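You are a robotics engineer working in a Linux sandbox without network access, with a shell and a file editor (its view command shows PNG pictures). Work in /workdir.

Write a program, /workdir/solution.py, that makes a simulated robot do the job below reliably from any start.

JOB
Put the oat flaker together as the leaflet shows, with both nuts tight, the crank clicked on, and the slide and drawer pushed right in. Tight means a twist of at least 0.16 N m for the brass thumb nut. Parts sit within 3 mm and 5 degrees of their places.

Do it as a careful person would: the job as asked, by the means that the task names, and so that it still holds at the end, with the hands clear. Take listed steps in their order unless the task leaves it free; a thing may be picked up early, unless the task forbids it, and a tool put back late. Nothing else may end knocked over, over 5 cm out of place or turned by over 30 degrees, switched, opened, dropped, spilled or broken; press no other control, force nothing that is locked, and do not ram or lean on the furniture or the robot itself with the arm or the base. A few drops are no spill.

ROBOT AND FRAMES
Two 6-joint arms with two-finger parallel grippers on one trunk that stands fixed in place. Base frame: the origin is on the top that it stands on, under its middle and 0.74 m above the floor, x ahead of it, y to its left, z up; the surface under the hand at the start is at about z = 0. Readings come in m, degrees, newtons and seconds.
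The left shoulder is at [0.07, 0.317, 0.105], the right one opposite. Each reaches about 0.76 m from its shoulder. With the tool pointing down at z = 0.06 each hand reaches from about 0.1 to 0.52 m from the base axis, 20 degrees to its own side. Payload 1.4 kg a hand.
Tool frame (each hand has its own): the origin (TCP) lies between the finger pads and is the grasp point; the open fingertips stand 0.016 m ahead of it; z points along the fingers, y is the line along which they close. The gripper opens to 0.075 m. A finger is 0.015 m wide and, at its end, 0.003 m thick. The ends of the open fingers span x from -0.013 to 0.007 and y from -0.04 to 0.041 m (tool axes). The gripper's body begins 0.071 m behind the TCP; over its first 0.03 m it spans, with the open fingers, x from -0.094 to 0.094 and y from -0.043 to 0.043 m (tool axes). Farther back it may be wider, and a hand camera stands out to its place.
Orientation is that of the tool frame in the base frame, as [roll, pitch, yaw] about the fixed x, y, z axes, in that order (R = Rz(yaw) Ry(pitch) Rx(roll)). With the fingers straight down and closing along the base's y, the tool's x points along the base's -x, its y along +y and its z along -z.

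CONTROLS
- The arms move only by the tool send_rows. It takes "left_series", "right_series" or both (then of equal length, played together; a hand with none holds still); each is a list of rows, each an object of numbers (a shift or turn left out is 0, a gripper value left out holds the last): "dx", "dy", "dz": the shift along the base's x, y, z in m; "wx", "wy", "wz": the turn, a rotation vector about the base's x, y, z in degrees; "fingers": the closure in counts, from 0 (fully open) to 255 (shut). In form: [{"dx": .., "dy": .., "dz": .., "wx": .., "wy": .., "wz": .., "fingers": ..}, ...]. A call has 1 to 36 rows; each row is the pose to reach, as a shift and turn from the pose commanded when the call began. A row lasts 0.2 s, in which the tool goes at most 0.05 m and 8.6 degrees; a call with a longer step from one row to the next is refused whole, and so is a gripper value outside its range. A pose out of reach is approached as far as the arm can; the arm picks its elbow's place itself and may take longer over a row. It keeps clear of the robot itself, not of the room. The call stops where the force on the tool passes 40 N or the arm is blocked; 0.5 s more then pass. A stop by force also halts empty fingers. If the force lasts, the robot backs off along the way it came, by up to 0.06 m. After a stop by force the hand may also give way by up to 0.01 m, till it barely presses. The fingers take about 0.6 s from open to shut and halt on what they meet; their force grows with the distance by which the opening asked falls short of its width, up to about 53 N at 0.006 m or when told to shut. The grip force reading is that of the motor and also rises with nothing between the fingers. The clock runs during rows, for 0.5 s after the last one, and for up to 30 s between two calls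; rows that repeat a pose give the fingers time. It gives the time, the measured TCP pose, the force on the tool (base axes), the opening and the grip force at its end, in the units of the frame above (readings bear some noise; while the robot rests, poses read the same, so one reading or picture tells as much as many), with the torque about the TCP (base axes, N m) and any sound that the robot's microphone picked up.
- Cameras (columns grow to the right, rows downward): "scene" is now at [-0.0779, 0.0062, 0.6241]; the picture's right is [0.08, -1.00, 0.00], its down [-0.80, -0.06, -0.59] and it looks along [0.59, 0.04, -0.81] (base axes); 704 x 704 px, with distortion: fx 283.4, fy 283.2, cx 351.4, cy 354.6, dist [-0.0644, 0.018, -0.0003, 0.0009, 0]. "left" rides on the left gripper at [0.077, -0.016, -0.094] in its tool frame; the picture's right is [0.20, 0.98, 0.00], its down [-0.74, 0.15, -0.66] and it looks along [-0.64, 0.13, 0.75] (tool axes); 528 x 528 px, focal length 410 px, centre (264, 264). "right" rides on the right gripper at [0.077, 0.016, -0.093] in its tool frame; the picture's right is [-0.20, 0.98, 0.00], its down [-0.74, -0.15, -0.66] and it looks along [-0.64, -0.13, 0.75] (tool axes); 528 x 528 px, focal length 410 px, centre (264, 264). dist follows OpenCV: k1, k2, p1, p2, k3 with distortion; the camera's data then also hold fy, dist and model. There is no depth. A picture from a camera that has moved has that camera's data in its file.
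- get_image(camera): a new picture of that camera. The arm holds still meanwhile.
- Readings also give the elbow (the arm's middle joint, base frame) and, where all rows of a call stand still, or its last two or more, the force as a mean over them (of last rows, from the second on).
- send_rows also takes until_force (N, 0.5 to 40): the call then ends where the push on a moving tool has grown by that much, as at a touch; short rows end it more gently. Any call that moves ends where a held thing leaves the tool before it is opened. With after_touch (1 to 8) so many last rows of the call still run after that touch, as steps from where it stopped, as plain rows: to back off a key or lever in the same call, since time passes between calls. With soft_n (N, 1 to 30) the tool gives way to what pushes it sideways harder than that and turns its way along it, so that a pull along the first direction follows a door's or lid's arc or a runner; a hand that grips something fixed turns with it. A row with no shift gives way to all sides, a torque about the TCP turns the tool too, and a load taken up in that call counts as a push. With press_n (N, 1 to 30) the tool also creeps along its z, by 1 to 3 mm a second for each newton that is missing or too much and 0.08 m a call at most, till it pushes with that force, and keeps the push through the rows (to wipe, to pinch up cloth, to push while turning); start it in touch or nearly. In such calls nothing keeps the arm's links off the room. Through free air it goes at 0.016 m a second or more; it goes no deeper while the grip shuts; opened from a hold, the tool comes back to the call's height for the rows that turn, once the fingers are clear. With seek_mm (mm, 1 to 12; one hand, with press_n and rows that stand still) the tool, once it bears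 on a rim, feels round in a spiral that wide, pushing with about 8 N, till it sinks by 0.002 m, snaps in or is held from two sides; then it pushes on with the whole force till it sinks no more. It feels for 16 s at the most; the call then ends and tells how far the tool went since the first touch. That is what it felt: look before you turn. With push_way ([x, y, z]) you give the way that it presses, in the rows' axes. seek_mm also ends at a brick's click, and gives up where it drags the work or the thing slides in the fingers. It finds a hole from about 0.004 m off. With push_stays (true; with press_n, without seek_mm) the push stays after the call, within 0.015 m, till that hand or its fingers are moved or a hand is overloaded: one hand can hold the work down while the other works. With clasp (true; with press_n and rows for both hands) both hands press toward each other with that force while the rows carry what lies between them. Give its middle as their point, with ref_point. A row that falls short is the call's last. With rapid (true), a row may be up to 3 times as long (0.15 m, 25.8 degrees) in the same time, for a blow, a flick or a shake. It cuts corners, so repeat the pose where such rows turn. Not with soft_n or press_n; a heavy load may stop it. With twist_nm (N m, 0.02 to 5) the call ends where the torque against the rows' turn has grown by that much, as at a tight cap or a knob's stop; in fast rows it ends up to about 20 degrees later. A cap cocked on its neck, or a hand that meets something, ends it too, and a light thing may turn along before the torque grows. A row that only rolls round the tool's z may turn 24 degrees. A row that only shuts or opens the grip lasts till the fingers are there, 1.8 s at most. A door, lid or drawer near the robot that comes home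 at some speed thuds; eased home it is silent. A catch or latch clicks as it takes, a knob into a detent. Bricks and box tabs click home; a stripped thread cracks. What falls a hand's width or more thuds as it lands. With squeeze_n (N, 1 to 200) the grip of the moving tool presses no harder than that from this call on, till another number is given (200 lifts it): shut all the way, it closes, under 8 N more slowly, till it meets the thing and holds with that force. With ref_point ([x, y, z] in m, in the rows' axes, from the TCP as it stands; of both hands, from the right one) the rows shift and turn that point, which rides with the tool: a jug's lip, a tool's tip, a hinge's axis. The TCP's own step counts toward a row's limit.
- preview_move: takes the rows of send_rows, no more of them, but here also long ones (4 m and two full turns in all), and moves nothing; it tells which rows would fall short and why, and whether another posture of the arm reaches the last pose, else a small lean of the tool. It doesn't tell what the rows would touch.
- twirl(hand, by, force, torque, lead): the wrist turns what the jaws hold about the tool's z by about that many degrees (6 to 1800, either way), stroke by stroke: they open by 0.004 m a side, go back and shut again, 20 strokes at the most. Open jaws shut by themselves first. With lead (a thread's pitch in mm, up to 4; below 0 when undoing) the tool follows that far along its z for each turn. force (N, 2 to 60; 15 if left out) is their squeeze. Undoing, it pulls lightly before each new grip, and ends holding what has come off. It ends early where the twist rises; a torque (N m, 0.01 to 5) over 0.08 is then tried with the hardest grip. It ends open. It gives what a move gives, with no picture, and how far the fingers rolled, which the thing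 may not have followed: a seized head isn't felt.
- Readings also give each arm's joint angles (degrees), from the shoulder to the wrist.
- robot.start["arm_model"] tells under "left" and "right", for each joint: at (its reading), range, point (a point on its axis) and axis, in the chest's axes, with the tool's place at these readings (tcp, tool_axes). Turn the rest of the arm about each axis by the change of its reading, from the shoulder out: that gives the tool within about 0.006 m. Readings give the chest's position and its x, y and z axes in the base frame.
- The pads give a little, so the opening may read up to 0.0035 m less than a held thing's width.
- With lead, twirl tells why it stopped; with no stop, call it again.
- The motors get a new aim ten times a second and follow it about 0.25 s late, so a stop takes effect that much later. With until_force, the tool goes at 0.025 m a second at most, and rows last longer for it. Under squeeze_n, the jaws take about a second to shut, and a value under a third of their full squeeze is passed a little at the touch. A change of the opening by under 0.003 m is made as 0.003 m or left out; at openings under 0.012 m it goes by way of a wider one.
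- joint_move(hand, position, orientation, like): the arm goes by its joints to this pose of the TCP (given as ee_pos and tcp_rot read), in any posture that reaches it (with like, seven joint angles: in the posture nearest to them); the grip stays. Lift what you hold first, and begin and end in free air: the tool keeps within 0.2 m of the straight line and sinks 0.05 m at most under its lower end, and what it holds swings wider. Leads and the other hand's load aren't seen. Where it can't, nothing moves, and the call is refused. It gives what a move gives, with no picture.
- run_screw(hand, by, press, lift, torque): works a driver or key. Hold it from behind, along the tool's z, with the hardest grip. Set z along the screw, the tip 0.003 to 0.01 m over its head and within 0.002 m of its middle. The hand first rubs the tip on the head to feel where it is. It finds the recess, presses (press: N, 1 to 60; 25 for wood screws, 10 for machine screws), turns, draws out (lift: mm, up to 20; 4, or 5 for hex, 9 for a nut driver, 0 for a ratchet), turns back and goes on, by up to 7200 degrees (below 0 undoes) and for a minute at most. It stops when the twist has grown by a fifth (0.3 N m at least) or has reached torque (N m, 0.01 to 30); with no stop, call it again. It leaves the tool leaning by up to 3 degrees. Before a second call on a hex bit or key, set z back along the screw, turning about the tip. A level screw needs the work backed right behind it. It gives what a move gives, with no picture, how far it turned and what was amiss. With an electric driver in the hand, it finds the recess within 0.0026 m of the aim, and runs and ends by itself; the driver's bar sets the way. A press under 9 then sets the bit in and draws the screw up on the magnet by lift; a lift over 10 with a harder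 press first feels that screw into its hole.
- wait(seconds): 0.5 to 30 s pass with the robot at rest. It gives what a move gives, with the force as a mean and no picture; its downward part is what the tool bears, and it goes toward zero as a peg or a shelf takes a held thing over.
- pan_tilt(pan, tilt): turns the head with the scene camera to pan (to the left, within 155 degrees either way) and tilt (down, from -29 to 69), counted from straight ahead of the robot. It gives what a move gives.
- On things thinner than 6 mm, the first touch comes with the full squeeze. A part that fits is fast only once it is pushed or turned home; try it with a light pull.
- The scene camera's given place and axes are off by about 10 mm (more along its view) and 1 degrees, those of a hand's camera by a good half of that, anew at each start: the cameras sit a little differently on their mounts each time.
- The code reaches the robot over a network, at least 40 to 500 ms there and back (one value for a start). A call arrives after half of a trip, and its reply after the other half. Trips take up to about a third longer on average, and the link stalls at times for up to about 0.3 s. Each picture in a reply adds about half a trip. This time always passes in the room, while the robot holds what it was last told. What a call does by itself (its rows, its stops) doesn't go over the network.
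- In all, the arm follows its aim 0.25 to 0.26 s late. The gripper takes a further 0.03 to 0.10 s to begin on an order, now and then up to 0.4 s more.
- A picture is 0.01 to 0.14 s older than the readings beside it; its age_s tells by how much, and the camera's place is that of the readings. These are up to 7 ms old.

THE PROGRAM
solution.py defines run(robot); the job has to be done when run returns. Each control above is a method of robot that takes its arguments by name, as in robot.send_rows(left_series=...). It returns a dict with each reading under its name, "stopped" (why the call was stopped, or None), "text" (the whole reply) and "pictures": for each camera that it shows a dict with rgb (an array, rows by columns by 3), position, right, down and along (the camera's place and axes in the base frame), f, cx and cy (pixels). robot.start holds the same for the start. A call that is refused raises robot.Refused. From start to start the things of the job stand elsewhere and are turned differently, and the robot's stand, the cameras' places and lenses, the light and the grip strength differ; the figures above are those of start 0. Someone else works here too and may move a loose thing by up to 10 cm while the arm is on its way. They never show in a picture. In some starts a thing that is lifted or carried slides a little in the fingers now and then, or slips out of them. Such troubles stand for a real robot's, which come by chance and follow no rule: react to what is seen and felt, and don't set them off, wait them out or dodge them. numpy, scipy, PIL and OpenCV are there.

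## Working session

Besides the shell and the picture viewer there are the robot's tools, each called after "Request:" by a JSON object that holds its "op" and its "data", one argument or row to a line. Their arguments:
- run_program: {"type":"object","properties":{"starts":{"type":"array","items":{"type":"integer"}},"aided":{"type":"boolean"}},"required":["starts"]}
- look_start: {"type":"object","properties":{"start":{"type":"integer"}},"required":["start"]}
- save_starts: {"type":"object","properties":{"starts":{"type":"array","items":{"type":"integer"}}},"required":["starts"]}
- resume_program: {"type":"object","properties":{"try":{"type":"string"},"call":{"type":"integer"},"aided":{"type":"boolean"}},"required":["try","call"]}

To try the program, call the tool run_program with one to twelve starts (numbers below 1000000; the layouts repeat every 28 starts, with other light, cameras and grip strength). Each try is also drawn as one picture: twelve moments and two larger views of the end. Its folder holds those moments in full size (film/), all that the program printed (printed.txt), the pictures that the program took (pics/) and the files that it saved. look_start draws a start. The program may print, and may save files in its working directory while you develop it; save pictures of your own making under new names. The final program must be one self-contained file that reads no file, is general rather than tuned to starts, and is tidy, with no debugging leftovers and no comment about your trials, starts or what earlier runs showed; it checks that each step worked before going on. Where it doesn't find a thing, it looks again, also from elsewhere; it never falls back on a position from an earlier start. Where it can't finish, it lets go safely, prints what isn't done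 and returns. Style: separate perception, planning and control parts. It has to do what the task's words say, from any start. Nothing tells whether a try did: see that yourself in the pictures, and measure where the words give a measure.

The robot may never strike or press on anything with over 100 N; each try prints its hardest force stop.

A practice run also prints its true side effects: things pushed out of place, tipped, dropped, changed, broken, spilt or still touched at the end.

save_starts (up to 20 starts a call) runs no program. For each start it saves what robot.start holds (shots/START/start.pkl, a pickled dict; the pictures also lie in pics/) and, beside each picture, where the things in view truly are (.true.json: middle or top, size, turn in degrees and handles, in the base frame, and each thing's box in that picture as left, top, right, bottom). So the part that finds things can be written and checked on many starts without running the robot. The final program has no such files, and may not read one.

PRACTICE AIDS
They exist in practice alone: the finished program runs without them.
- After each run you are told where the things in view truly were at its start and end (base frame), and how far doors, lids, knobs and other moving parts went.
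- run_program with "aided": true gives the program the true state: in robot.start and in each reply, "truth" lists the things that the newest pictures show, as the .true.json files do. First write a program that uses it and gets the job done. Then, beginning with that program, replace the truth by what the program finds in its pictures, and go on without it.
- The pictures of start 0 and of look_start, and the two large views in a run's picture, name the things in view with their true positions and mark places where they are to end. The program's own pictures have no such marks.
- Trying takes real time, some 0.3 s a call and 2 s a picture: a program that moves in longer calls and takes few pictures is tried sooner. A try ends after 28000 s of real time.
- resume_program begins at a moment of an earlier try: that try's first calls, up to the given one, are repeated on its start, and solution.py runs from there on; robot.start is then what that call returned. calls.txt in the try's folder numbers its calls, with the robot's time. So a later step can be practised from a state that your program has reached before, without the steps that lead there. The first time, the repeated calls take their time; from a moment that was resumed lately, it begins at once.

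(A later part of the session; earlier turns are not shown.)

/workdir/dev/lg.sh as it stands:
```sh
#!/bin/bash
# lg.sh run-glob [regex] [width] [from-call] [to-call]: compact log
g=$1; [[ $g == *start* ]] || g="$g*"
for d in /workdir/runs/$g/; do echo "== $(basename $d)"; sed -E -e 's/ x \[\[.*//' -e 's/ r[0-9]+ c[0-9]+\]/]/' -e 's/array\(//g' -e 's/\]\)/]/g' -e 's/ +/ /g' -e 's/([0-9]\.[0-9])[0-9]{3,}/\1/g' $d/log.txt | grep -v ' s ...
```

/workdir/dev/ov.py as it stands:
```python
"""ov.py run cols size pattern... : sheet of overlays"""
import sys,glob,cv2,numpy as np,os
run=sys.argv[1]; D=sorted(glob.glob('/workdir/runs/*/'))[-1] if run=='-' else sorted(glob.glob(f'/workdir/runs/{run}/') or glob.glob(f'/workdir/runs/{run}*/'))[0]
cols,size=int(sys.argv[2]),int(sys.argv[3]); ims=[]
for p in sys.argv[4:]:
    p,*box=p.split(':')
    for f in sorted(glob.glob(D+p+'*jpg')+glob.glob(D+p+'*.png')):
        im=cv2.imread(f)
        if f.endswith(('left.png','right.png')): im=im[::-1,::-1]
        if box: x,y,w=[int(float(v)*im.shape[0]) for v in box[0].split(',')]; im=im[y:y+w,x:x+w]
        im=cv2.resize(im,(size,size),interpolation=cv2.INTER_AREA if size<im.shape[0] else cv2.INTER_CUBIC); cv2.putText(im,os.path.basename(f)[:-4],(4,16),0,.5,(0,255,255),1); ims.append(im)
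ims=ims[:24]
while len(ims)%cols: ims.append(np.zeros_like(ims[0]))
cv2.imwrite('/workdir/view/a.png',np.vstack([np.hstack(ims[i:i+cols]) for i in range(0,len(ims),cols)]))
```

Request:
{"op": "run_program", "data": {
  "starts": [69,71,74,75,76,77,78,79,80,81,82,83]
}}

```text
start 69: the program ran to its end; ended at 2020 s after 1063 calls; force stops 0; side effects: none; picture: runs/059_start69/film.png
truly, at the start (base frame, m): bronze bush middle [0.219, 0.042, 0.011], turned 91.0 degrees; bronze bush middle [0.295, 0.146, 0.011], turned -124.0 degrees; bronze bush middle [0.273, 0.378, 0.011], turned 135.0 degrees; bronze bush middle [0.443, -0.021, 0.011], turned -45.0 degrees; long roller middle [0.432, 0.161, 0.024], turned -180.0 degrees; short roller middle [0.494, 0.167, 0.024], turned 0.0 degrees; clear guard middle [0.19, 0.23, 0.035], turned -121.0 degrees; bearing clamp middle [0.337, 0.287, 0.012], turned 112.0 degrees; clear guard middle [0.231, 0.205, 0.035], turned -121.0 degrees; bearing clamp middle [0.4, 0.358, 0.012], turned 110.0 degrees; oat hopper middle [0.495, -0.298, 0.056], turned -173.0 degrees; feed slide middle [0.197, -0.317, 0.009], turned -57.0 degrees; hopper lid middle [0.437, -0.522, 0.02], turned -17.0 degrees; flake drawer middle [0.139, -0.477, 0.029], turned 83.0 degrees; brass thumb nut middle [0.214, -0.157, 0.008], turned -56.0 degrees; brass thumb nut middle [0.156, -0.238, 0.008], turned -135.0 degrees
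truly, at the end (base frame, m): bronze bush middle [0.335, -0.049, 0.119], turned -90.0 degrees; bronze bush middle [0.366, -0.049, 0.119], turned -90.0 degrees; long roller middle [0.334, -0.105, 0.118], turned 0.0 degrees; short roller middle [0.365, -0.1, 0.118], turned 0.0 degrees; clear guard middle [0.312, -0.1, 0.108], turned 90.0 degrees; bearing clamp middle [0.35, -0.048, 0.136], turned 90.0 degrees; bearing clamp middle [0.35, -0.151, 0.136], turned 90.0 degrees; oat hopper middle [0.35, -0.099, 0.188], turned -90.0 degrees; feed slide middle [0.338, -0.099, 0.167], turned -90.0 degrees; hopper lid middle [0.349, -0.098, 0.257], turned 90.0 degrees; flake drawer middle [0.33, -0.099, 0.047], turned -90.0 degrees; brass thumb nut middle [0.35, -0.049, 0.156], turned -63.0 degrees; flaker crank middle [0.334, -0.215, 0.081], turned 153.0 degrees
The flaker is put together.

start 71: the program ran to its end; ended at 663 s after 306 calls; force stops 0; side effects: none; picture: runs/059_start71/film.png
truly, at the start (base frame, m): bronze bush middle [0.202, 0.216, 0.011], turned 31.0 degrees; bronze bush middle [0.555, -0.074, 0.011], turned -51.0 degrees; bronze bush middle [0.427, -0.094, 0.011], turned 68.0 degrees; long roller middle [0.448, 0.132, 0.024], turned 178.0 degrees; short roller middle [0.511, 0.136, 0.024], turned -2.0 degrees; clear guard middle [0.287, 0.317, 0.035], turned -105.0 degrees; bearing clamp middle [0.496, 0.46, 0.012], turned -173.0 degrees; clear guard middle [0.334, 0.305, 0.035], turned -105.0 degrees; oat hopper middle [0.522, -0.21, 0.056], turned -176.0 degrees; feed slide middle [0.355, -0.268, 0.009], turned -58.0 degrees; hopper lid middle [0.477, -0.427, 0.02], turned -89.0 degrees; flake drawer middle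 [0.322, -0.419, 0.029], turned 29.0 degrees; brass thumb nut middle [0.149, -0.106, 0.008], turned 104.0 degrees; brass thumb nut middle [0.128, -0.191, 0.008], turned -50.0 degrees; flaker crank middle [0.332, -0.149, 0.01], turned -14.0 degrees; slotted block middle [0.311, 0.311, 0.009], turned -105.0 degrees
truly, at the end (base frame, m): bronze bush middle [0.335, 0.051, 0.119], turned -90.0 degrees; bronze bush middle [0.442, 0.004, 0.011], turned 107.0 degrees; bronze bush middle [0.365, -0.051, 0.119], turned -90.0 degrees; bronze bush middle [0.365, 0.051, 0.119], turned 91.0 degrees; long roller middle [0.448, 0.132, 0.024], turned 178.0 degrees; short roller middle [0.511, 0.136, 0.024], turned -2.0 degrees; clear guard middle [0.287, 0.317, 0.035], turned -105.0 degrees; bearing clamp middle [0.496, 0.46, 0.012], turned -173.0 degrees; clear guard middle [0.334, 0.305, 0.035], turned -105.0 degrees; bearing clamp middle [0.258, 0.452, 0.012], turned -142.0 degrees; oat hopper middle [0.522, -0.21, 0.056], turned -176.0 degrees; feed slide middle [0.355, -0.268, 0.009], turned -58.0 degrees; hopper lid middle [0.477, -0.427, 0.02], turned -89.0 degrees; flake drawer middle [0.322, -0.419, 0.029], turned 29.0 degrees; brass thumb nut middle [0.149, -0.106, 0.008], turned 104.0 degrees; brass thumb nut middle [0.128, -0.191, 0.008], turned -50.0 degrees
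Gave up: the bush is not where it lay.
Not done: front right bush, short roller, long roller, back guard, front guard, left clamp, right clamp, left nut, right nut, crank, hopper, slide, drawer, lid.

start 74: the program ran to its end; ended at 1773 s after 1029 calls; force stops 0; side effects: none; picture: runs/059_start74/film.png
truly, at the start (base frame, m): bronze bush middle [0.093, 0.137, 0.011], turned 165.0 degrees; bronze bush middle [0.341, 0.38, 0.011], turned 108.0 degrees; bronze bush middle [0.319, 0.295, 0.011], turned -48.0 degrees; bronze bush middle [0.354, 0.079, 0.011], turned -24.0 degrees; long roller middle [0.449, 0.14, 0.024], turned 174.0 degrees; short roller middle [0.511, 0.139, 0.024], turned -6.0 degrees; clear guard middle [0.234, 0.155, 0.035], turned -100.0 degrees; bearing clamp middle [0.48, 0.311, 0.012], turned 81.0 degrees; clear guard middle [0.281, 0.147, 0.035], turned -100.0 degrees; bearing clamp middle [0.405, 0.351, 0.012], turned 26.0 degrees; oat hopper middle [0.571, -0.194, 0.056], turned -120.0 degrees; feed slide middle [0.27, -0.373, 0.009], turned 31.0 degrees; hopper lid middle [0.532, -0.426, 0.02], turned -116.0 degrees; flake drawer middle [0.357, -0.577, 0.029], turned 154.0 degrees; brass thumb nut middle [0.233, -0.094, 0.008], turned -36.0 degrees; brass thumb nut middle [0.184, -0.172, 0.008], turned 74.0 degrees
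truly, at the end (base frame, m): bronze bush middle [0.335, -0.049, 0.119], turned 90.0 degrees; bronze bush middle [0.365, -0.049, 0.119], turned -90.0 degrees; long roller middle [0.334, -0.105, 0.118], turned -1.0 degrees; short roller middle [0.365, -0.101, 0.118], turned 0.0 degrees; clear guard middle [0.312, -0.1, 0.108], turned -90.0 degrees; bearing clamp middle [0.35, -0.048, 0.142], turned -93.0 degrees; bearing clamp middle [0.35, -0.151, 0.136], turned 90.0 degrees; oat hopper middle [0.35, -0.1, 0.188], turned -90.0 degrees; feed slide middle [0.339, -0.099, 0.167], turned -90.0 degrees; hopper lid middle [0.349, -0.1, 0.257], turned 0.0 degrees; flake drawer middle [0.33, -0.099, 0.047], turned -90.0 degrees; brass thumb nut middle [0.35, -0.049, 0.161], turned 39.0 degrees; flaker crank middle [0.334, -0.215, 0.081], turned 0.0 degrees
The flaker is put together.

start 75: the program ran to its end; ended at 1934 s after 1122 calls; force stops 0; side effects: none; picture: runs/059_start75/film.png
truly, at the start (base frame, m): bronze bush middle [0.294, 0.176, 0.011], turned -137.0 degrees; bronze bush middle [0.187, 0.132, 0.011], turned 37.0 degrees; bronze bush middle [0.252, 0.263, 0.011], turned -39.0 degrees; long roller middle [0.403, 0.271, 0.024], turned -180.0 degrees; short roller middle [0.465, 0.277, 0.024], turned 0.0 degrees; clear guard middle [0.263, 0.361, 0.035], turned -88.0 degrees; bearing clamp middle [0.498, 0.147, 0.012], turned 16.0 degrees; clear guard middle [0.311, 0.362, 0.035], turned -88.0 degrees; bearing clamp middle [0.392, 0.493, 0.012], turned -114.0 degrees; oat hopper middle [0.561, -0.115, 0.056], turned -142.0 degrees; feed slide middle [0.248, -0.282, 0.009], turned 160.0 degrees; hopper lid middle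 [0.554, -0.285, 0.02], turned -95.0 degrees; flake drawer middle [0.252, -0.497, 0.029], turned 86.0 degrees; brass thumb nut middle [0.229, -0.172, 0.008], turned -159.0 degrees; brass thumb nut middle [0.108, -0.19, 0.008], turned 137.0 degrees; flaker crank middle [0.396, -0.148, 0.01], turned 19.0 degrees
truly, at the end (base frame, m): bronze bush middle [0.365, 0.051, 0.119], turned -90.0 degrees; bronze bush middle [0.334, -0.051, 0.119], turned 90.0 degrees; long roller middle [0.334, -0.005, 0.118], turned 0.0 degrees; short roller middle [0.365, 0.0, 0.118], turned 0.0 degrees; clear guard middle [0.312, 0.0, 0.108], turned 90.0 degrees; bearing clamp middle [0.35, 0.052, 0.136], turned 90.0 degrees; bearing clamp middle [0.35, -0.05, 0.136], turned -89.0 degrees; oat hopper middle [0.35, 0.001, 0.188], turned -90.0 degrees; feed slide middle [0.338, 0.001, 0.167], turned -90.0 degrees; hopper lid middle [0.349, 0.001, 0.257], turned 0.0 degrees; flake drawer middle [0.33, 0.0, 0.047], turned -90.0 degrees; brass thumb nut middle [0.35, 0.051, 0.156], turned -144.0 degrees; brass thumb nut middle [0.35, -0.051, 0.156], turned -98.0 degrees; flaker crank middle [0.332, -0.115, 0.082], turned 180.0 degrees; slotted block middle [0.286, 0.362, 0.009], turned -88.0 degrees; follower middle [0.275, -0.975, 0.02], turned -90.0 degrees
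The flaker is put together.

start 76: the program ran to its end; ended at 1567 s after 938 calls; force stops 0; side effects: none; picture: runs/059_start76/film.png
truly, at the start (base frame, m): bronze bush middle [0.223, -0.116, 0.011], turned 156.0 degrees; bronze bush middle [0.119, 0.099, 0.011], turned -62.0 degrees; bronze bush middle [0.173, 0.0, 0.011], turned -38.0 degrees; bronze bush middle [0.49, -0.007, 0.011], turned 157.0 degrees; long roller middle [0.444, 0.191, 0.024], turned -169.0 degrees; short roller middle [0.504, 0.21, 0.024], turned 12.0 degrees; clear guard middle [0.236, 0.238, 0.035], turned -82.0 degrees; bearing clamp middle [0.318, 0.154, 0.012], turned 37.0 degrees; clear guard middle [0.283, 0.245, 0.035], turned -82.0 degrees; bearing clamp middle [0.376, 0.427, 0.012], turned 40.0 degrees; oat hopper middle [0.494, -0.135, 0.056], turned -156.0 degrees; feed slide middle [0.246, -0.352, 0.009], turned -37.0 degrees; hopper lid middle [0.478, -0.465, 0.02], turned 2.0 degrees; flake drawer middle [0.331, -0.506, 0.029], turned 171.0 degrees; brass thumb nut middle [0.215, -0.175, 0.008], turned -75.0 degrees; brass thumb nut middle [0.132, -0.142, 0.008], turned 37.0 degrees
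truly, at the end (base frame, m): bronze bush middle [0.335, 0.001, 0.119], turned 90.0 degrees; long roller middle [0.335, -0.055, 0.118], turned 0.0 degrees; short roller middle [0.366, -0.05, 0.118], turned 0.0 degrees; clear guard middle [0.312, -0.05, 0.108], turned -90.0 degrees; bearing clamp middle [0.35, 0.001, 0.136], turned 90.0 degrees; bearing clamp middle [0.35, -0.101, 0.136], turned 92.0 degrees; oat hopper middle [0.35, -0.049, 0.188], turned -90.0 degrees; feed slide middle [0.339, -0.048, 0.167], turned -90.0 degrees; hopper lid middle [0.35, -0.049, 0.257], turned 90.0 degrees; flake drawer middle [0.33, -0.051, 0.047], turned -90.0 degrees; brass thumb nut middle [0.35, 0.001, 0.156], turned -81.0 degrees; flaker crank middle [0.335, -0.165, 0.081], turned 1.0 degrees
The flaker is put together.

start 77: the program ran to its end; ended at 1698 s after 957 calls; force stops 0; side effects: none; picture: runs/059_start77/film.png
truly, at the start (base frame, m): bronze bush middle [0.487, -0.014, 0.011], turned -85.0 degrees; bronze bush middle [0.24, 0.11, 0.011], turned 73.0 degrees; bronze bush middle [0.417, 0.467, 0.011], turned 54.0 degrees; long roller middle [0.432, 0.24, 0.024], turned 163.0 degrees; short roller middle [0.494, 0.228, 0.024], turned -17.0 degrees; clear guard middle [0.246, 0.376, 0.035], turned -60.0 degrees; bearing clamp middle [0.251, 0.516, 0.012], turned 118.0 degrees; clear guard middle [0.287, 0.4, 0.035], turned -60.0 degrees; bearing clamp middle [0.267, 0.193, 0.012], turned -168.0 degrees; oat hopper middle [0.545, -0.133, 0.056], turned -166.0 degrees; feed slide middle [0.329, -0.277, 0.009], turned 106.0 degrees; hopper lid middle [0.592, -0.349, 0.02], turned -12.0 degrees; flake drawer middle [0.23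, -0.41, 0.029], turned -67.0 degrees; brass thumb nut middle [0.163, -0.032, 0.008], turned -28.0 degrees; brass thumb nut middle [0.191, -0.159, 0.008], turned -112.0 degrees; flaker crank middle [0.281, -0.168, 0.01], turned -25.0 degrees
truly, at the end (base frame, m): long roller middle [0.335, -0.005, 0.118], turned 0.0 degrees; short roller middle [0.365, 0.001, 0.118], turned 0.0 degrees; bearing clamp middle [0.349, -0.051, 0.136], turned 90.0 degrees; clear guard middle [0.312, 0.0, 0.108], turned -90.0 degrees; bearing clamp middle [0.35, 0.05, 0.136], turned -90.0 degrees; oat hopper middle [0.349, 0.0, 0.188], turned -90.0 degrees; feed slide middle [0.338, -0.001, 0.167], turned -90.0 degrees; hopper lid middle [0.349, -0.001, 0.257], turned 90.0 degrees; flake drawer middle [0.33, 0.001, 0.047], turned -90.0 degrees; brass thumb nut middle [0.35, 0.051, 0.156], turned -7.0 degrees; brass thumb nut middle [0.35, -0.051, 0.156], turned -109.0 degrees; flaker crank middle [0.333, -0.115, 0.082], turned -180.0 degrees; slotted block middle [0.263, 0.387, 0.009], turned -60.0 degrees; follower middle [0.275, -0.975, 0.02], turned -90.0 degrees
The flaker is put together.

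start 78: the program ran to its end; ended at 1363 s after 816 calls; force stops 0; side effects: none; picture: runs/059_start78/film.png
truly, at the start (base frame, m): bronze bush middle [0.203, -0.058, 0.011], turned -176.0 degrees; bronze bush middle [0.23, -0.005, 0.011], turned 175.0 degrees; bronze bush middle [0.247, 0.176, 0.011], turned -107.0 degrees; bronze bush middle [0.52, 0.221, 0.011], turned -124.0 degrees; long roller middle [0.381, 0.204, 0.024], turned 166.0 degrees; short roller middle [0.443, 0.194, 0.024], turned -14.0 degrees; clear guard middle [0.266, 0.352, 0.035], turned -102.0 degrees; bearing clamp middle [0.381, 0.401, 0.012], turned -144.0 degrees; clear guard middle [0.313, 0.343, 0.035], turned -102.0 degrees; oat hopper middle [0.542, -0.027, 0.056], turned -169.0 degrees; feed slide middle [0.394, -0.327, 0.009], turned 54.0 degrees; hopper lid middle [0.594, -0.292, 0.02], turned -117.0 degrees; flake drawer middle [0.189, -0.414, 0.029], turned -139.0 degrees; brass thumb nut middle [0.226, -0.117, 0.008], turned -152.0 degrees; brass thumb nut middle [0.243, -0.163, 0.008], turned 83.0 degrees; flaker crank middle [0.386, -0.181, 0.01], turned -6.0 degrees
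truly, at the end (base frame, m): bronze bush middle [0.335, -0.051, 0.119], turned -90.0 degrees; long roller middle [0.335, -0.005, 0.118], turned 1.0 degrees; short roller middle [0.365, 0.0, 0.118], turned 0.0 degrees; clear guard middle [0.312, 0.0, 0.108], turned 90.0 degrees; bearing clamp middle [0.35, 0.052, 0.136], turned -90.0 degrees; bearing clamp middle [0.35, -0.051, 0.136], turned -90.0 degrees; oat hopper middle [0.351, 0.001, 0.188], turned -90.0 degrees; feed slide middle [0.339, 0.002, 0.167], turned -90.0 degrees; hopper lid middle [0.35, 0.001, 0.257], turned -90.0 degrees; flake drawer middle [0.33, -0.001, 0.047], turned -90.0 degrees; brass thumb nut middle [0.35, 0.051, 0.156], turned -157.0 degrees; brass thumb nut middle [0.35, -0.051, 0.156], turned 67.0 degrees; flaker crank middle [0.336, -0.115, 0.081], turned 3.0 degrees; slotted block middle [0.283, 0.348, 0.009], turned -102.0 degrees; follower middle [0.275, -0.975, 0.02], turned -90.0 degrees
The flaker is put together.

start 79: the program ran to its end; ended at 1853 s after 1016 calls; force stops 0; side effects: none; picture: runs/059_start79/film.png
truly, at the start (base frame, m): bronze bush middle [0.232, -0.108, 0.011], turned -114.0 degrees; long roller middle [0.391, 0.301, 0.024], turned -176.0 degrees; short roller middle [0.453, 0.312, 0.024], turned 5.0 degrees; clear guard middle [0.207, 0.338, 0.035], turned -98.0 degrees; clear guard middle [0.254, 0.331, 0.035], turned -98.0 degrees; oat hopper middle [0.56, -0.113, 0.056], turned -63.0 degrees; feed slide middle [0.432, -0.241, 0.009], turned -84.0 degrees; hopper lid middle [0.429, -0.383, 0.02], turned 76.0 degrees; flake drawer middle [0.254, -0.376, 0.029], turned -161.0 degrees; brass thumb nut middle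 [0.151, -0.005, 0.008], turned -178.0 degrees; brass thumb nut middle [0.065, -0.066, 0.008], turned 72.0 degrees; flaker crank middle [0.342, -0.135, 0.01], turned -5.0 degrees; roller rest middle [0.422, 0.31, 0.012], turned -85.0 degrees; slotted block middle [0.23, 0.334, 0.009], turned -98.0 degrees; leaflet middle [0.628, 0.382, 0.133], turned -89.0 degrees; noodle bowl middle [0.66, -0.48, 0.043], turned -90.0 degrees
truly, at the end (base frame, m): bronze bush middle [0.365, 0.101, 0.119], turned -90.0 degrees; bronze bush middle [0.334, -0.001, 0.119], turned 90.0 degrees; long roller middle [0.335, 0.045, 0.118], turned 0.0 degrees; short roller middle [0.365, 0.051, 0.118], turned 0.0 degrees; clear guard middle [0.312, 0.05, 0.108], turned 90.0 degrees; bearing clamp middle [0.349, -0.001, 0.136], turned 89.0 degrees; bearing clamp middle [0.35, 0.1, 0.136], turned 90.0 degrees; oat hopper middle [0.35, 0.05, 0.188], turned -91.0 degrees; feed slide middle [0.339, 0.051, 0.167], turned -91.0 degrees; hopper lid middle [0.349, 0.051, 0.257], turned 180.0 degrees; flake drawer middle [0.33, 0.049, 0.047], turned -90.0 degrees; brass thumb nut middle [0.35, 0.101, 0.156], turned -168.0 degrees; brass thumb nut middle [0.35, -0.001, 0.156], turned -30.0 degrees; flaker crank middle [0.335, -0.065, 0.081], turned 2.0 degrees; follower middle [0.275, -0.925, 0.02], turned -90.0 degrees; slotted block middle [0.226, 0.335, 0.009], turned -98.0 degrees
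The flaker is put together.

start 80: the program ran to its end; ended at 1503 s after 906 calls; force stops 0; side effects: none; picture: runs/059_start80/film.png
truly, at the start (base frame, m): bronze bush middle [0.147, 0.086, 0.011], turned 61.0 degrees; bronze bush middle [0.176, 0.234, 0.011], turned -120.0 degrees; bronze bush middle [0.207, -0.001, 0.011], turned 134.0 degrees; bronze bush middle [0.496, 0.136, 0.011], turned -130.0 degrees; long roller middle [0.391, 0.359, 0.024], turned -163.0 degrees; short roller middle [0.449, 0.383, 0.024], turned 17.0 degrees; clear guard middle [0.166, 0.454, 0.035], turned -98.0 degrees; clear guard middle [0.214, 0.447, 0.035], turned -98.0 degrees; bearing clamp middle [0.308, 0.55, 0.012], turned -88.0 degrees; oat hopper middle [0.625, 0.095, 0.056], turned 168.0 degrees; feed slide middle [0.423, -0.182, 0.009], turned -14.0 degrees; hopper lid middle [0.639, -0.176, 0.02], turned -29.0 degrees; flake drawer middle [0.36, -0.321, 0.029], turned -60.0 degrees; brass thumb nut middle [0.221, 0.103, 0.008], turned -40.0 degrees; brass thumb nut middle [0.234, -0.157, 0.008], turned -100.0 degrees; flaker crank middle [0.364, -0.067, 0.01], turned 0.0 degrees
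truly, at the end (base frame, m): bronze bush middle [0.334, 0.049, 0.119], turned 90.0 degrees; bronze bush middle [0.365, 0.049, 0.119], turned -90.0 degrees; long roller middle [0.335, 0.095, 0.118], turned 0.0 degrees; short roller middle [0.365, 0.101, 0.118], turned 0.0 degrees; clear guard middle [0.312, 0.1, 0.108], turned 90.0 degrees; bearing clamp middle [0.349, 0.049, 0.136], turned 89.0 degrees; bearing clamp middle [0.349, 0.151, 0.136], turned -91.0 degrees; oat hopper middle [0.349, 0.099, 0.188], turned -90.0 degrees; feed slide middle [0.338, 0.099, 0.167], turned -90.0 degrees; hopper lid middle [0.349, 0.099, 0.257], turned 0.0 degrees; flake drawer middle [0.33, 0.1, 0.047], turned -90.0 degrees; brass thumb nut middle [0.35, 0.151, 0.156], turned -44.0 degrees; brass thumb nut middle [0.35, 0.049, 0.156], turned -113.0 degrees; flaker crank middle [0.336, -0.015, 0.081], turned 1.0 degrees; slotted block middle [0.189, 0.45, 0.009], turned -98.0 degrees
The flaker is put together.

start 81: the program ran to its end; ended at 1536 s after 993 calls; force stops 0; side effects: none; picture: runs/059_start81/film.png
truly, at the start (base frame, m): bronze bush middle [0.248, -0.048, 0.011], turned -43.0 degrees; bronze bush middle [0.115, 0.147, 0.011], turned 42.0 degrees; bronze bush middle [0.14, 0.034, 0.011], turned 1.0 degrees; long roller middle [0.423, 0.258, 0.024], turned -153.0 degrees; short roller middle [0.476, 0.292, 0.024], turned 27.0 degrees; clear guard middle [0.344, 0.461, 0.035], turned -121.0 degrees; bearing clamp middle [0.262, 0.221, 0.012], turned -49.0 degrees; clear guard middle [0.385, 0.436, 0.035], turned -121.0 degrees; bearing clamp middle [0.186, 0.489, 0.012], turned -28.0 degrees; oat hopper middle [0.621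, -0.088, 0.056], turned 6.0 degrees; feed slide middle [0.295, -0.215, 0.009], turned 73.0 degrees; hopper lid middle [0.587, -0.289, 0.02], turned -69.0 degrees; flake drawer middle [0.39, -0.369, 0.029], turned 77.0 degrees; brass thumb nut middle [0.216, -0.119, 0.008], turned 106.0 degrees; brass thumb nut middle [0.138, -0.163, 0.008], turned 23.0 degrees; flaker crank middle [0.332, -0.12, 0.01], turned -5.0 degrees
truly, at the end (base frame, m): bronze bush middle [0.335, -0.001, 0.119], turned -90.0 degrees; long roller middle [0.335, 0.045, 0.118], turned 1.0 degrees; short roller middle [0.365, 0.051, 0.118], turned 0.0 degrees; clear guard middle [0.312, 0.05, 0.108], turned 90.0 degrees; bearing clamp middle [0.349, 0.101, 0.136], turned -90.0 degrees; bearing clamp middle [0.35, -0.001, 0.136], turned -92.0 degrees; oat hopper middle [0.349, 0.05, 0.188], turned -90.0 degrees; feed slide middle [0.338, 0.05, 0.167], turned -90.0 degrees; hopper lid middle [0.348, 0.049, 0.257], turned 0.0 degrees; flake drawer middle [0.33, 0.049, 0.047], turned -90.0 degrees; brass thumb nut middle [0.35, 0.101, 0.156], turned 136.0 degrees; brass thumb nut middle [0.35, -0.001, 0.156], turned 26.0 degrees; flaker crank middle [0.336, -0.065, 0.081], turned 2.0 degrees; follower middle [0.275, -0.925, 0.02], turned -90.0 degrees; slotted block middle [0.363, 0.449, 0.009], turned -121.0 degrees
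The flaker is put together.

start 82: the program ran to its end; ended at 1452 s after 914 calls; force stops 0; side effects: none; picture: runs/059_start82/film.png
truly, at the start (base frame, m): bronze bush middle [0.226, 0.059, 0.011], turned -57.0 degrees; bronze bush middle [0.484, 0.429, 0.011], turned 124.0 degrees; bronze bush middle [0.475, -0.043, 0.011], turned 42.0 degrees; bronze bush middle [0.116, -0.108, 0.011], turned 48.0 degrees; long roller middle [0.407, 0.265, 0.024], turned 155.0 degrees; short roller middle [0.466, 0.244, 0.024], turned -25.0 degrees; clear guard middle [0.251, 0.233, 0.035], turned -67.0 degrees; bearing clamp middle [0.125, 0.183, 0.012], turned -15.0 degrees; clear guard middle [0.295, 0.252, 0.035], turned -67.0 degrees; bearing clamp middle [0.286, 0.417, 0.012], turned 124.0 degrees; oat hopper middle [0.565, -0.153, 0.056], turned -165.0 degrees; feed slide middle [0.323, -0.259, 0.009], turned -84.0 degrees; hopper lid middle [0.462, -0.449, 0.02], turned 107.0 degrees; flake drawer middle [0.205, -0.414, 0.029], turned -61.0 degrees; brass thumb nut middle [0.307, -0.154, 0.008], turned -99.0 degrees; brass thumb nut middle [0.187, -0.244, 0.008], turned 19.0 degrees
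truly, at the end (base frame, m): bronze bush middle [0.335, -0.051, 0.119], turned -90.0 degrees; long roller middle [0.335, -0.005, 0.118], turned 0.0 degrees; short roller middle [0.365, 0.0, 0.118], turned 0.0 degrees; bearing clamp middle [0.35, 0.051, 0.136], turned -91.0 degrees; clear guard middle [0.312, 0.0, 0.108], turned -90.0 degrees; bearing clamp middle [0.35, -0.05, 0.136], turned 90.0 degrees; oat hopper middle [0.35, 0.0, 0.188], turned -90.0 degrees; feed slide middle [0.339, 0.0, 0.167], turned -90.0 degrees; hopper lid middle [0.349, -0.001, 0.257], turned 180.0 degrees; flake drawer middle [0.33, 0.001, 0.047], turned -90.0 degrees; brass thumb nut middle [0.35, 0.051, 0.156], turned -115.0 degrees; brass thumb nut middle [0.35, -0.051, 0.156], turned -40.0 degrees; flaker crank middle [0.335, -0.115, 0.081], turned 1.0 degrees; follower middle [0.275, -0.975, 0.02], turned -90.0 degrees
The flaker is put together.

start 83: the program ran to its end; ended at 1714 s after 903 calls; force stops 1, the hardest at 46 N; side effects: none; picture: runs/059_start83/film.png
truly, at the start (base frame, m): bronze bush middle [0.328, 0.031, 0.011], turned -128.0 degrees; bronze bush middle [0.234, 0.314, 0.011], turned 21.0 degrees; bronze bush middle [0.263, 0.152, 0.011], turned -111.0 degrees; bronze bush middle [0.495, 0.372, 0.011], turned 51.0 degrees; long roller middle [0.437, 0.149, 0.024], turned -166.0 degrees; short roller middle [0.497, 0.17, 0.024], turned 14.0 degrees; clear guard middle [0.219, 0.236, 0.035], turned -96.0 degrees; bearing clamp middle [0.307, 0.344, 0.012], turned -153.0 degrees; clear guard middle [0.267, 0.231, 0.035], turned -96.0 degrees; bearing clamp middle [0.501, 0.448, 0.012], turned 128.0 degrees; oat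 hopper middle [0.569, -0.158, 0.056], turned 173.0 degrees; feed slide middle [0.241, -0.339, 0.009], turned 170.0 degrees; hopper lid middle [0.468, -0.385, 0.02], turned 98.0 degrees; flake drawer middle [0.162, -0.478, 0.029], turned -11.0 degrees; brass thumb nut middle [0.257, -0.214, 0.008], turned -62.0 degrees; brass thumb nut middle [0.217, -0.162, 0.008], turned 125.0 degrees
truly, at the end (base frame, m): bronze bush middle [0.366, -0.049, 0.119], turned -90.0 degrees; bronze bush middle [0.335, -0.049, 0.119], turned 90.0 degrees; long roller middle [0.334, -0.105, 0.118], turned 0.0 degrees; short roller middle [0.366, -0.099, 0.118], turned 0.0 degrees; clear guard middle [0.312, -0.1, 0.108], turned -90.0 degrees; bearing clamp middle [0.35, -0.049, 0.136], turned -89.0 degrees; bearing clamp middle [0.349, -0.151, 0.136], turned 90.0 degrees; oat hopper middle [0.35, -0.099, 0.188], turned -90.0 degrees; feed slide middle [0.338, -0.099, 0.167], turned -90.0 degrees; hopper lid middle [0.349, -0.1, 0.257], turned 180.0 degrees; flake drawer middle [0.33, -0.099, 0.047], turned -90.0 degrees; brass thumb nut middle [0.35, -0.049, 0.156], turned 92.0 degrees; flaker crank middle [0.335, -0.215, 0.081], turned 1.0 degrees
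The flaker is put together.
```

```bash
cd /workdir; cp -r src snap/s14; N=16 dev/lg.sh 059 'TROUBLE|BUG|no path|shove|retrace|leant|thud|stopped in' 150
```

```text
== 059_start69
[129 219s] TROUBLE back right bush the bush is no longer where it lay
[133 223s] TROUBLE back right bush the bush is not where it lay
[242 402s] TROUBLE front right bush the hand cannot get at the bush
[589 1053s] call send_rows {} stopped: stopped in row 12 (right hand): the held thing left the tool; the commanded pose is now the measured one | stop
[589 1053s] TROUBLE left nut an arm was stopped: stopped in row 12 (right hand): the held thing left the tool; the commanded pose is now the measured 
[847 1643s] TROUBLE hopper the hand cannot get at the hopper
[904 1743s] shove slide [ 180.51 -317.43 8.61] [63.64 63.64 0. ] right [-0.15 0.55 -0.82]
== 059_start71
[135 260s] call send_rows {} stopped: stopped in row 1 (left hand): the held thing left the tool; the commanded pose is now the measured one | stopped
[219 410s] TROUBLE front right bush the bush is not where it lay
[228 435s] TROUBLE front right bush the bush is not where it lay
[237 461s] TROUBLE front right bush the bush is not where it lay
[247 489s] TROUBLE front right bush the bush is not where it lay
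[256 516s] TROUBLE front right bush the bush is not where it lay
[266 544s] TROUBLE front right bush the bush is not where it lay
[275 570s] TROUBLE front right bush the bush is not where it lay
[285 598s] TROUBLE front right bush the bush is not where it lay
[294 624s] TROUBLE front right bush the bush is not where it lay
[304 652s] TROUBLE front right bush the bush is not where it lay
== 059_start74
[192 310s] call send_rows {} stopped: stopped in row 7 (right hand): the held thing left the tool; the commanded pose is now the measured one | heard:
[192 310s] ODD send_rows {'heard': 'thud'}
[192 310s] TROUBLE front left bush an arm was stopped: stopped in row 7 (right hand): the held thing left the tool; the commanded pose is now the meas
[216 362s] call send_rows {} stopped: stopped in row 21 (right hand): the held thing left the tool; the commanded pose is now the measured one | stopp
[216 362s] TROUBLE front left bush an arm was stopped: stopped in row 21 (right hand): the held thing left the tool; the commanded pose is now the mea
[241 421s] shove bush [297.29 94.63 15.39] [-42.43 -42.43 0. ] left [-0.41 -0.41 -0.82]
[253 446s] shove bush [263.93 80.28 15.4 ] [ 15.31 -36.96 0. ] left [ 0.88 0.23 -0.42]
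[436 730s] TROUBLE back guard the hand cannot get at the guard
[506 848s] call send_rows {} stopped: stopped in row 5 (left hand): the held thing left the tool; the commanded pose is now the measured one | stopped
[506 848s] TROUBLE left clamp an arm was stopped: stopped in row 5 (left hand): the held thing left the tool; the commanded pose is now the measured o
[843 1490s] TROUBLE hopper the hopper does not go in
== 059_start75
[561 838s] TROUBLE right nut the nut does not catch on its thread
[759 1197s] ODD send_rows {'the left forearm leant on something, up to 4 N': ''}
[760 1198s] TROUBLE slide the hand cannot get at the slide
[777 1231s] call send_rows {} stopped: stopped in row 6 (right hand): the held thing left the tool; the commanded pose is now the measured one | stopp
[777 1231s] TROUBLE slide an arm was stopped: stopped in row 6 (right hand): the held thing left the tool; the commanded pose is now the measured one
[791 1268s] shove slide [ 347.63 -134.28 8.61] [-83.15 -34.44 0. ] right [-0.29 0.5 -0.82]
[806 1307s] shove slide [ 289.14 -136.25 8.6 ] [ 34.44 -83.15 0. ] left [ 0.64 -0.64 -0.42]
[826 1361s] shove slide [ 294.07 -139.77 8.6 ] [ 34.44 -83.15 0. ] left [ 0.78 -0.45 -0.42]
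[847 1420s] shove slide [ 289.28 -145.63 8.59] [-83.15 34.44 0. ] right [-0.23 0.88 -0.42]
[864 1464s] shove slide [ 290.57 -139.3 8.6 ] [ 34.44 -83.15 0. ] left [ 0.78 -0.45 -0.42]
[881 1501s] TROUBLE slide the slide is not where it lay
[897 1550s] shove slide [ 290.1 -135.27 8.6 ] [ 34.44 -83.15 0. ] left [ 0.78 -0.45 -0.42]
[917 1601s] shove slide [ 290.42 -139.16 8.6 ] [ 34.44 -83.15 0. ] left [ 0.78 -0.45 -0.42]
[938 1660s] shove slide [ 289.08 -142.65 8.59] [-83.15 34.44 0. ] right [-0.29 0.5 -0.82]
== 059_start76
[85 138s] call send_rows {} stopped: stopped in row 1 (right hand): the held thing left the tool; the commanded pose is now the measured one | stopped
[85 138s] TROUBLE back left bush an arm was stopped: stopped in row 1 (right hand): the held thing left the tool; the commanded pose is now the measur
[440 663s] TROUBLE right clamp the clamp sticks
== 059_start77
[191 339s] shove bush [425.04 -50.99 10.55] [ -0. -25. 0.] left [-0.18 -0.68 -0.71]
[204 377s] shove bush [424.29 -71.33 10.55] [15.31 36.96 0. ] right [ 0.45 0.78 -0.42]
[217 430s] shove bush [420.33 -46.38 10.55] [ 15.31 -36.96 0. ] left [-0.29 -0.5 -0.82]
[266 511s] call send_rows {} stopped: stopped in row 11 (right hand): the held thing left the tool; the commanded pose is now the measured one | stopp
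[266 511s] TROUBLE front right bush an arm was stopped: stopped in row 11 (right hand): the held thing left the tool; the commanded pose is now the me
[894 1593s] call send_rows {} stopped: stopped in row 4 (right hand): the held thing left the tool; the commanded pose is now the measured one | stopp
== 059_start78
[772 1291s] TROUBLE lid the lid is no longer where it lay
== 059_start79
[262 453s] TROUBLE front right bush the bush does not go in
[594 1078s] TROUBLE right nut the hand cannot get at the nut
== 059_start80
== 059_start81
[784 1242s] TROUBLE hopper the hopper sticks
== 059_start82
[825 1330s] TROUBLE drawer an arm was stopped: left hand out of reach, approached as far as the arm can
== 059_start83
[147 256s] TROUBLE front left bush the bush is not where it lay
[862 1647s] call send_rows {} stopped: stopped in row 2 (right hand): the force on the tool passed its limit at 46 N (the readings are from after the 
```

```bash
cd /workdir; N=40 dev/lg.sh 059_start74 'error|CHECK|sunk|entered' 150 0 520 | cut -c1-150
```

```text
== 059_start74
[64 112s] CHECKPOINT calibrated
[101 176s] entered 0 short -2.7 [-0.6 -0.86 -2.61 0.14 0.43 0.08] [3.2 2.9 1.7]
[102 178s] sunk 1.5 short 0.1 [ 1.92 -0.41 0.06 0.1 -0.15 -0.14] [0.8 0.7 2.5]
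[106 181s] error bush [ 1.11 -0.86 -0.62 -0.57 3.48 -2.2 ]
[111 188s] error bush [ 0.49 0.87 -0.88 -1.33 1.85 -1.57]
[111 188s] CHECKPOINT back left bush
[151 251s] entered 0 short -1.8 [-1.05 0.16 -1.66 0.17 0.8 -0.01] [2.5 0.2 0.7]
[152 252s] sunk 1.5 short -0.2 [ 1.57 -0.17 -0.26 0.16 -0.25 -0.27] [0.3 0.5 1.9]
[156 255s] error bush [-0.83 -0.36 1.82 -0.72 0.87 -1.04]
[156 255s] CHECKPOINT back right bush
[297 517s] entered 0 short 0.1 [ 3.65 -0.11 0.28 0.15 -0.94 -0.18] [-2.2 -1.3 -2.4]
[298 518s] sunk 1.5 short 1.9 [ 1.87 0.02 1.97 0.03 -0.87 0. ] [0.7 0.9 0.4]
[299 520s] sunk 3 short -0.9 [ 1.73 0.3 -0.81 0.16 -0.4 -0.13] [0.1 0.2 0.5]
[303 524s] error bush [ 1.29 0.03 -1.26 -0.55 1.42 -0.42]
[303 524s] CHECKPOINT front left bush
[343 586s] entered 0 short 0.6 [ 3.72 0.27 0.79 0.23 -1.08 -0.33] [-1.1 -1.2 -2. ]
[344 588s] sunk 1.5 short -1.0 [ 1.75 -0.13 -0.9 -0.15 -0.42 -0.18] [0.8 0.7 1.2]
[348 591s] error bush [ 2.35 -1.19 -2.48 -0.33 1.7 -0.48]
[353 597s] error bush [ 1.24 1.72 -1.31 -1.2 1.05 -0.89]
[358 608s] error bush [ 0.51 -0.44 1.16 0.27 -1.64 0.53]
[358 608s] CHECKPOINT front right bush
[379 636s] entered 0 short 4.6 [-0.66 -1.01 4.86 -0.52 -0.08 -0.08] [ 2.3 -0.8 -1.5]
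[380 637s] sunk 1.5 short 2.5 [-1.15 -1.29 2.73 -0.42 -0.17 -0.14] [ 4.4 -7.5 2.6]
[381 640s] sunk 3 short 2.6 [-0.21 -1.16 2.94 -0.66 -0.48 -0.26] [-0.4 2.1 -2.3]
[382 642s] sunk 3 short 2.3 [-0.63 -1.22 2.84 -0.95 -0.29 -0.33] [-2. 4.2 -4.4]
[383 644s] sunk 4 short 2.1 [-1.47 -1.91 2.58 -0.85 -0.29 -0.33] [-2.9 4.3 -5.1]
[384 647s] sunk 4 short 2.5 [ 0.07 -1.68 3.26 -1.26 -0.57 -0.63] [ 1.9 -3.3 1.2]
[385 650s] sunk 4 short 2.0 [-0.62 -1.21 3.13 -1.97 -1.01 -0.77] [ 2.1 -2.3 -0.8]
[390 656s] error short roller [ 0.13 1.15 1.34 -1. 0.31 -0.02]
[390 656s] CHECKPOINT short roller
[409 683s] entered 0 short 2.2 [-1.07 -0.62 2.23 -0.07 -0.09 0.15] [-1.1 1.8 -1.7]
[410 684s] sunk 1.5 short 2.6 [-0.31 0.17 2.87 -0.47 -0.4 0.06] [-0.1 -0.3 -0.1]
[411 686s] sunk 3 short 2.6 [-0.35 -0.74 2.85 -0.5 -0.61 0.02] [-0.3 5.3 -2.3]
[412 688s] sunk 3 short 2.4 [-0.09 0.28 2.54 -0.31 -0.36 -0.32] [-0.8 2.8 -1.8]
[413 690s] sunk 4 short 2.5 [-0.12 -0.21 2.66 -0.31 -0.38 -0.93] [-0.7 2.3 -2.9]
[414 693s] sunk 4 short 2.3 [-0.17 0.28 2.7 -0.62 -0.41 -1.72] [-0.8 4.1 -1.2]
[415 696s] sunk 4 short 2.2 [-0.81 0.14 2.44 -0.36 -0.29 -1.95] [-0.6 4.9 -1.6]
[420 702s] error long roller [ 0.84 -0.25 1.01 0.26 0.57 -1.08]
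[420 702s] CHECKPOINT long roller
[457 773s] entered 0 short 2.1 [ 1.26 1.14 2. 0.2 -0.24 -0.04] [-2.6 -0.4 -1.2]
```

```bash
cd /workdir; N=60 dev/lg.sh 059_start74 '.' 160 495 600 | grep -v stroke | cut -c1-160; grep -c stroke runs/059_start74/log.txt; N=20 dev/lg.sh 059_start74 'tighten|CHECK' 100 590 760
```

```text
== 059_start74
[495 836s] fit locate clamp clamp 0.83/265
[495 836s] moves clamp [489.26 300.32 12.25] [('left', 85, [ 0.5 , -0.01, -0.87], [348.76, -57.49])]
[500 840s] fit before grasp clamp 0.83/234
[502 844s] closed 23.5 24.0 [-0.65 -0.2 0.36 0.38 -0.07 0.15] [0. 0.1 2.2]
[504 845s] fit sight clamp 0.81/163
[506 848s] call send_rows {} stopped: stopped in row 5 (left hand): the held thing left the tool; the commanded pose is now the measured one | stopped in row 5 
[506 848s] TROUBLE left clamp an arm was stopped: stopped in row 5 (left hand): the held thing left the tool; the commanded pose is now the measured one
[513 858s] found clamp 1.06 [522.62 256.46 12.25]
[517 867s] fit locate clamp clamp 0.83/271
[517 867s] moves clamp [529.32 256.88 12.23] [('left', 85, [ 0.5 , -0.01, -0.87], [348.76, -57.49])]
[521 872s] fit before grasp clamp 0.85/232
[523 875s] closed 23.5 24.0 [-0.97 -0.7 1.38 0.31 0.16 0.11] [-0.9 0.6 1.5]
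[525 876s] fit sight clamp 0.71/163
[529 881s] fit sight clamp 0.70/163 frame 0.76/128
[531 883s] fit sight clamp 0.70/162 frame 0.76/139
[531 883s] hover [-0.16 -0.44 -2.67 0.28 0.06 -0.44] [ 0. -0. 0.]
[532 886s] entered 0 short 1.2 [-1.07 0.07 1.23 0.21 -0.11 -0.31] [-2.8 5.6 -4.4]
[533 888s] sunk 1.5 short 0.9 [-0.02 -0.62 0.92 -0.02 0.01 -0.1 ] [ 0.6 -2.4 2.7]
[537 892s] fit inspect clamp 0.79/228 frame 0.61/117
[537 892s] error clamp [-1.1 0.13 -0.25 0.19 1.11 -0.08]
[537 892s] CHECKPOINT left clamp
[542 898s] fit locate clamp clamp 0.86/291
[542 898s] moves clamp [414.84 340.94 12.26] [('left', 59, [ 0.64, -0.02, -0.77], [ 346.3 , -160.06])]
[546 903s] fit before grasp clamp 0.86/262
[548 906s] closed 23.5 24.0 [ 0.38 -0. -0.75 -0.1 -0.01 -0.32] [ 0.4 -0.2 0.6]
[550 908s] fit sight clamp 0.93/150
[554 919s] fit sight clamp 0.88/151 frame 0.66/230
[556 921s] fit sight clamp 0.88/151 frame 0.65/204
[556 921s] hover [ 2.29 1.43 -3.43 -0.03 0.4 0.01] [ 0. -0. 0.]
[557 925s] entered 0 short 2.1 [-1.92 -0.71 2.09 -0.25 0.05 -0.16] [-2.3 4.7 -2.7]
[558 927s] sunk 1.5 short 1.1 [-0.3 -1.75 1.06 -0.58 -0.46 -0.24] [ 0.7 -7. 3.4]
[562 930s] fit inspect clamp 0.91/255 frame 0.60/333
[562 930s] error clamp [ 0.53 -0.56 0.88 -1.37 -0.89 0.29]
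[562 930s] CHECKPOINT right clamp
[570 952s] fit locate nut nut 0.78/141
[570 952s] moves nut [229.97 -97.3 8. ] [('right', 216, [ 0.3 , 0.16, -0.94], [348.75, -57.5 ])]
[574 960s] fit before grasp nut 0.74/138
[576 964s] closed 22.8 23.8 [ 1.04 -1.49 -0.76 0.31 -0.02 0.3 ] [-2.1 -0.9 0.7]
[578 965s] fit sight nut 0.81/90
[582 970s] fit sight nut 0.77/90 frame 0.56/86
[584 972s] fit sight nut 0.78/91 frame 0.54/101
[584 972s] hover [-1.24 1.16 -2.49 -0.4 0.23 0.51] [ 0. -0. 0.]
[585 975s] pulled 0 [-0.33 0.69 2.23 -0.18 0.37 0.17] [-1.7 -2.3 -3.3]
[589 978s] fit inspect nut 0.80/137 frame 0.47/75
[589 978s] error nut [-0.29 -0.08 7.36 -0.49 1.97 0.19]
[593 982s] fit align frame 0.58/109
28
== 059_start74
[606 1017s] tighten 0.49 0.55
[609 1020s] CHECKPOINT left nut
[710 1268s] tighten 0.21 0.19
[711 1269s] tighten 0.16 0.17
[712 1270s] tighten 0.14 0.16
[713 1270s] tighten 0.17 0.18
[714 1271s] tighten 0.10 0.09
[715 1272s] tighten 0.20 0.24
[716 1273s] tighten 0.32 0.35
[717 1274s] tighten 0.33 0.34
[718 1275s] tighten 0.45 0.47
[721 1278s] CHECKPOINT right nut
```

```bash
cd /workdir; N=30 dev/lg.sh 059_start74 '.' 160 589 612; ls runs/059_start74 | grep '^o0[56]' | tr '\n' ' '; python3 dev/ov.py 059_start74 3 520 o0537 o0562 o0589
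```

```text
== 059_start74
[589 978s] fit inspect nut 0.80/137 frame 0.47/75
[589 978s] error nut [-0.29 -0.08 7.36 -0.49 1.97 0.19]
[589 978s] strokes right 15 -0.9
[593 982s] fit align frame 0.58/109
[595 986s] stroke 0.04 22.4 [ 0.67 0.45 1.31 0.28 -0.03 0.26]
[598 996s] stroke 0.04 22.4 [ 0.03 0.65 0.51 -0.12 -0.23 0.1 ]
[601 1005s] stroke 0.03 22.4 [ 0.31 0.43 -0.5 -0.01 -0.14 0.03]
[604 1015s] stroke 0.30 22.8 [ 0.95 0.04 1.29 0.23 -0.46 2. ]
[606 1017s] tighten 0.49 0.55
[609 1020s] CHECKPOINT left nut
o0500_before_grasp.jpg o0504_sight.jpg o0517_locate_clamp.jpg o0521_before_grasp.jpg o0525_sight.jpg o0529_sight.jpg o0531_sight.jpg o0537_inspect.jpg o0542_locate_clamp.jpg o0546_before_grasp.jpg o0550_sight.jpg o0554_sight.jpg o0556_sight.jpg o0562_inspect.jpg o0570_locate_nut.jpg o0574_before_grasp.jpg o0578_sight.jpg o0582_sight.jpg o0584_sight.jpg o0589_inspect.jpg o0593_align.jpg o0614_locate_nut.jpg o0618_before_grasp.jpg o0622_sight.jpg o0625_sight.jpg o0627_sight.jpg o0632_sight.jpg o0634_sight.jpg o0639_inspect.jpg 
```

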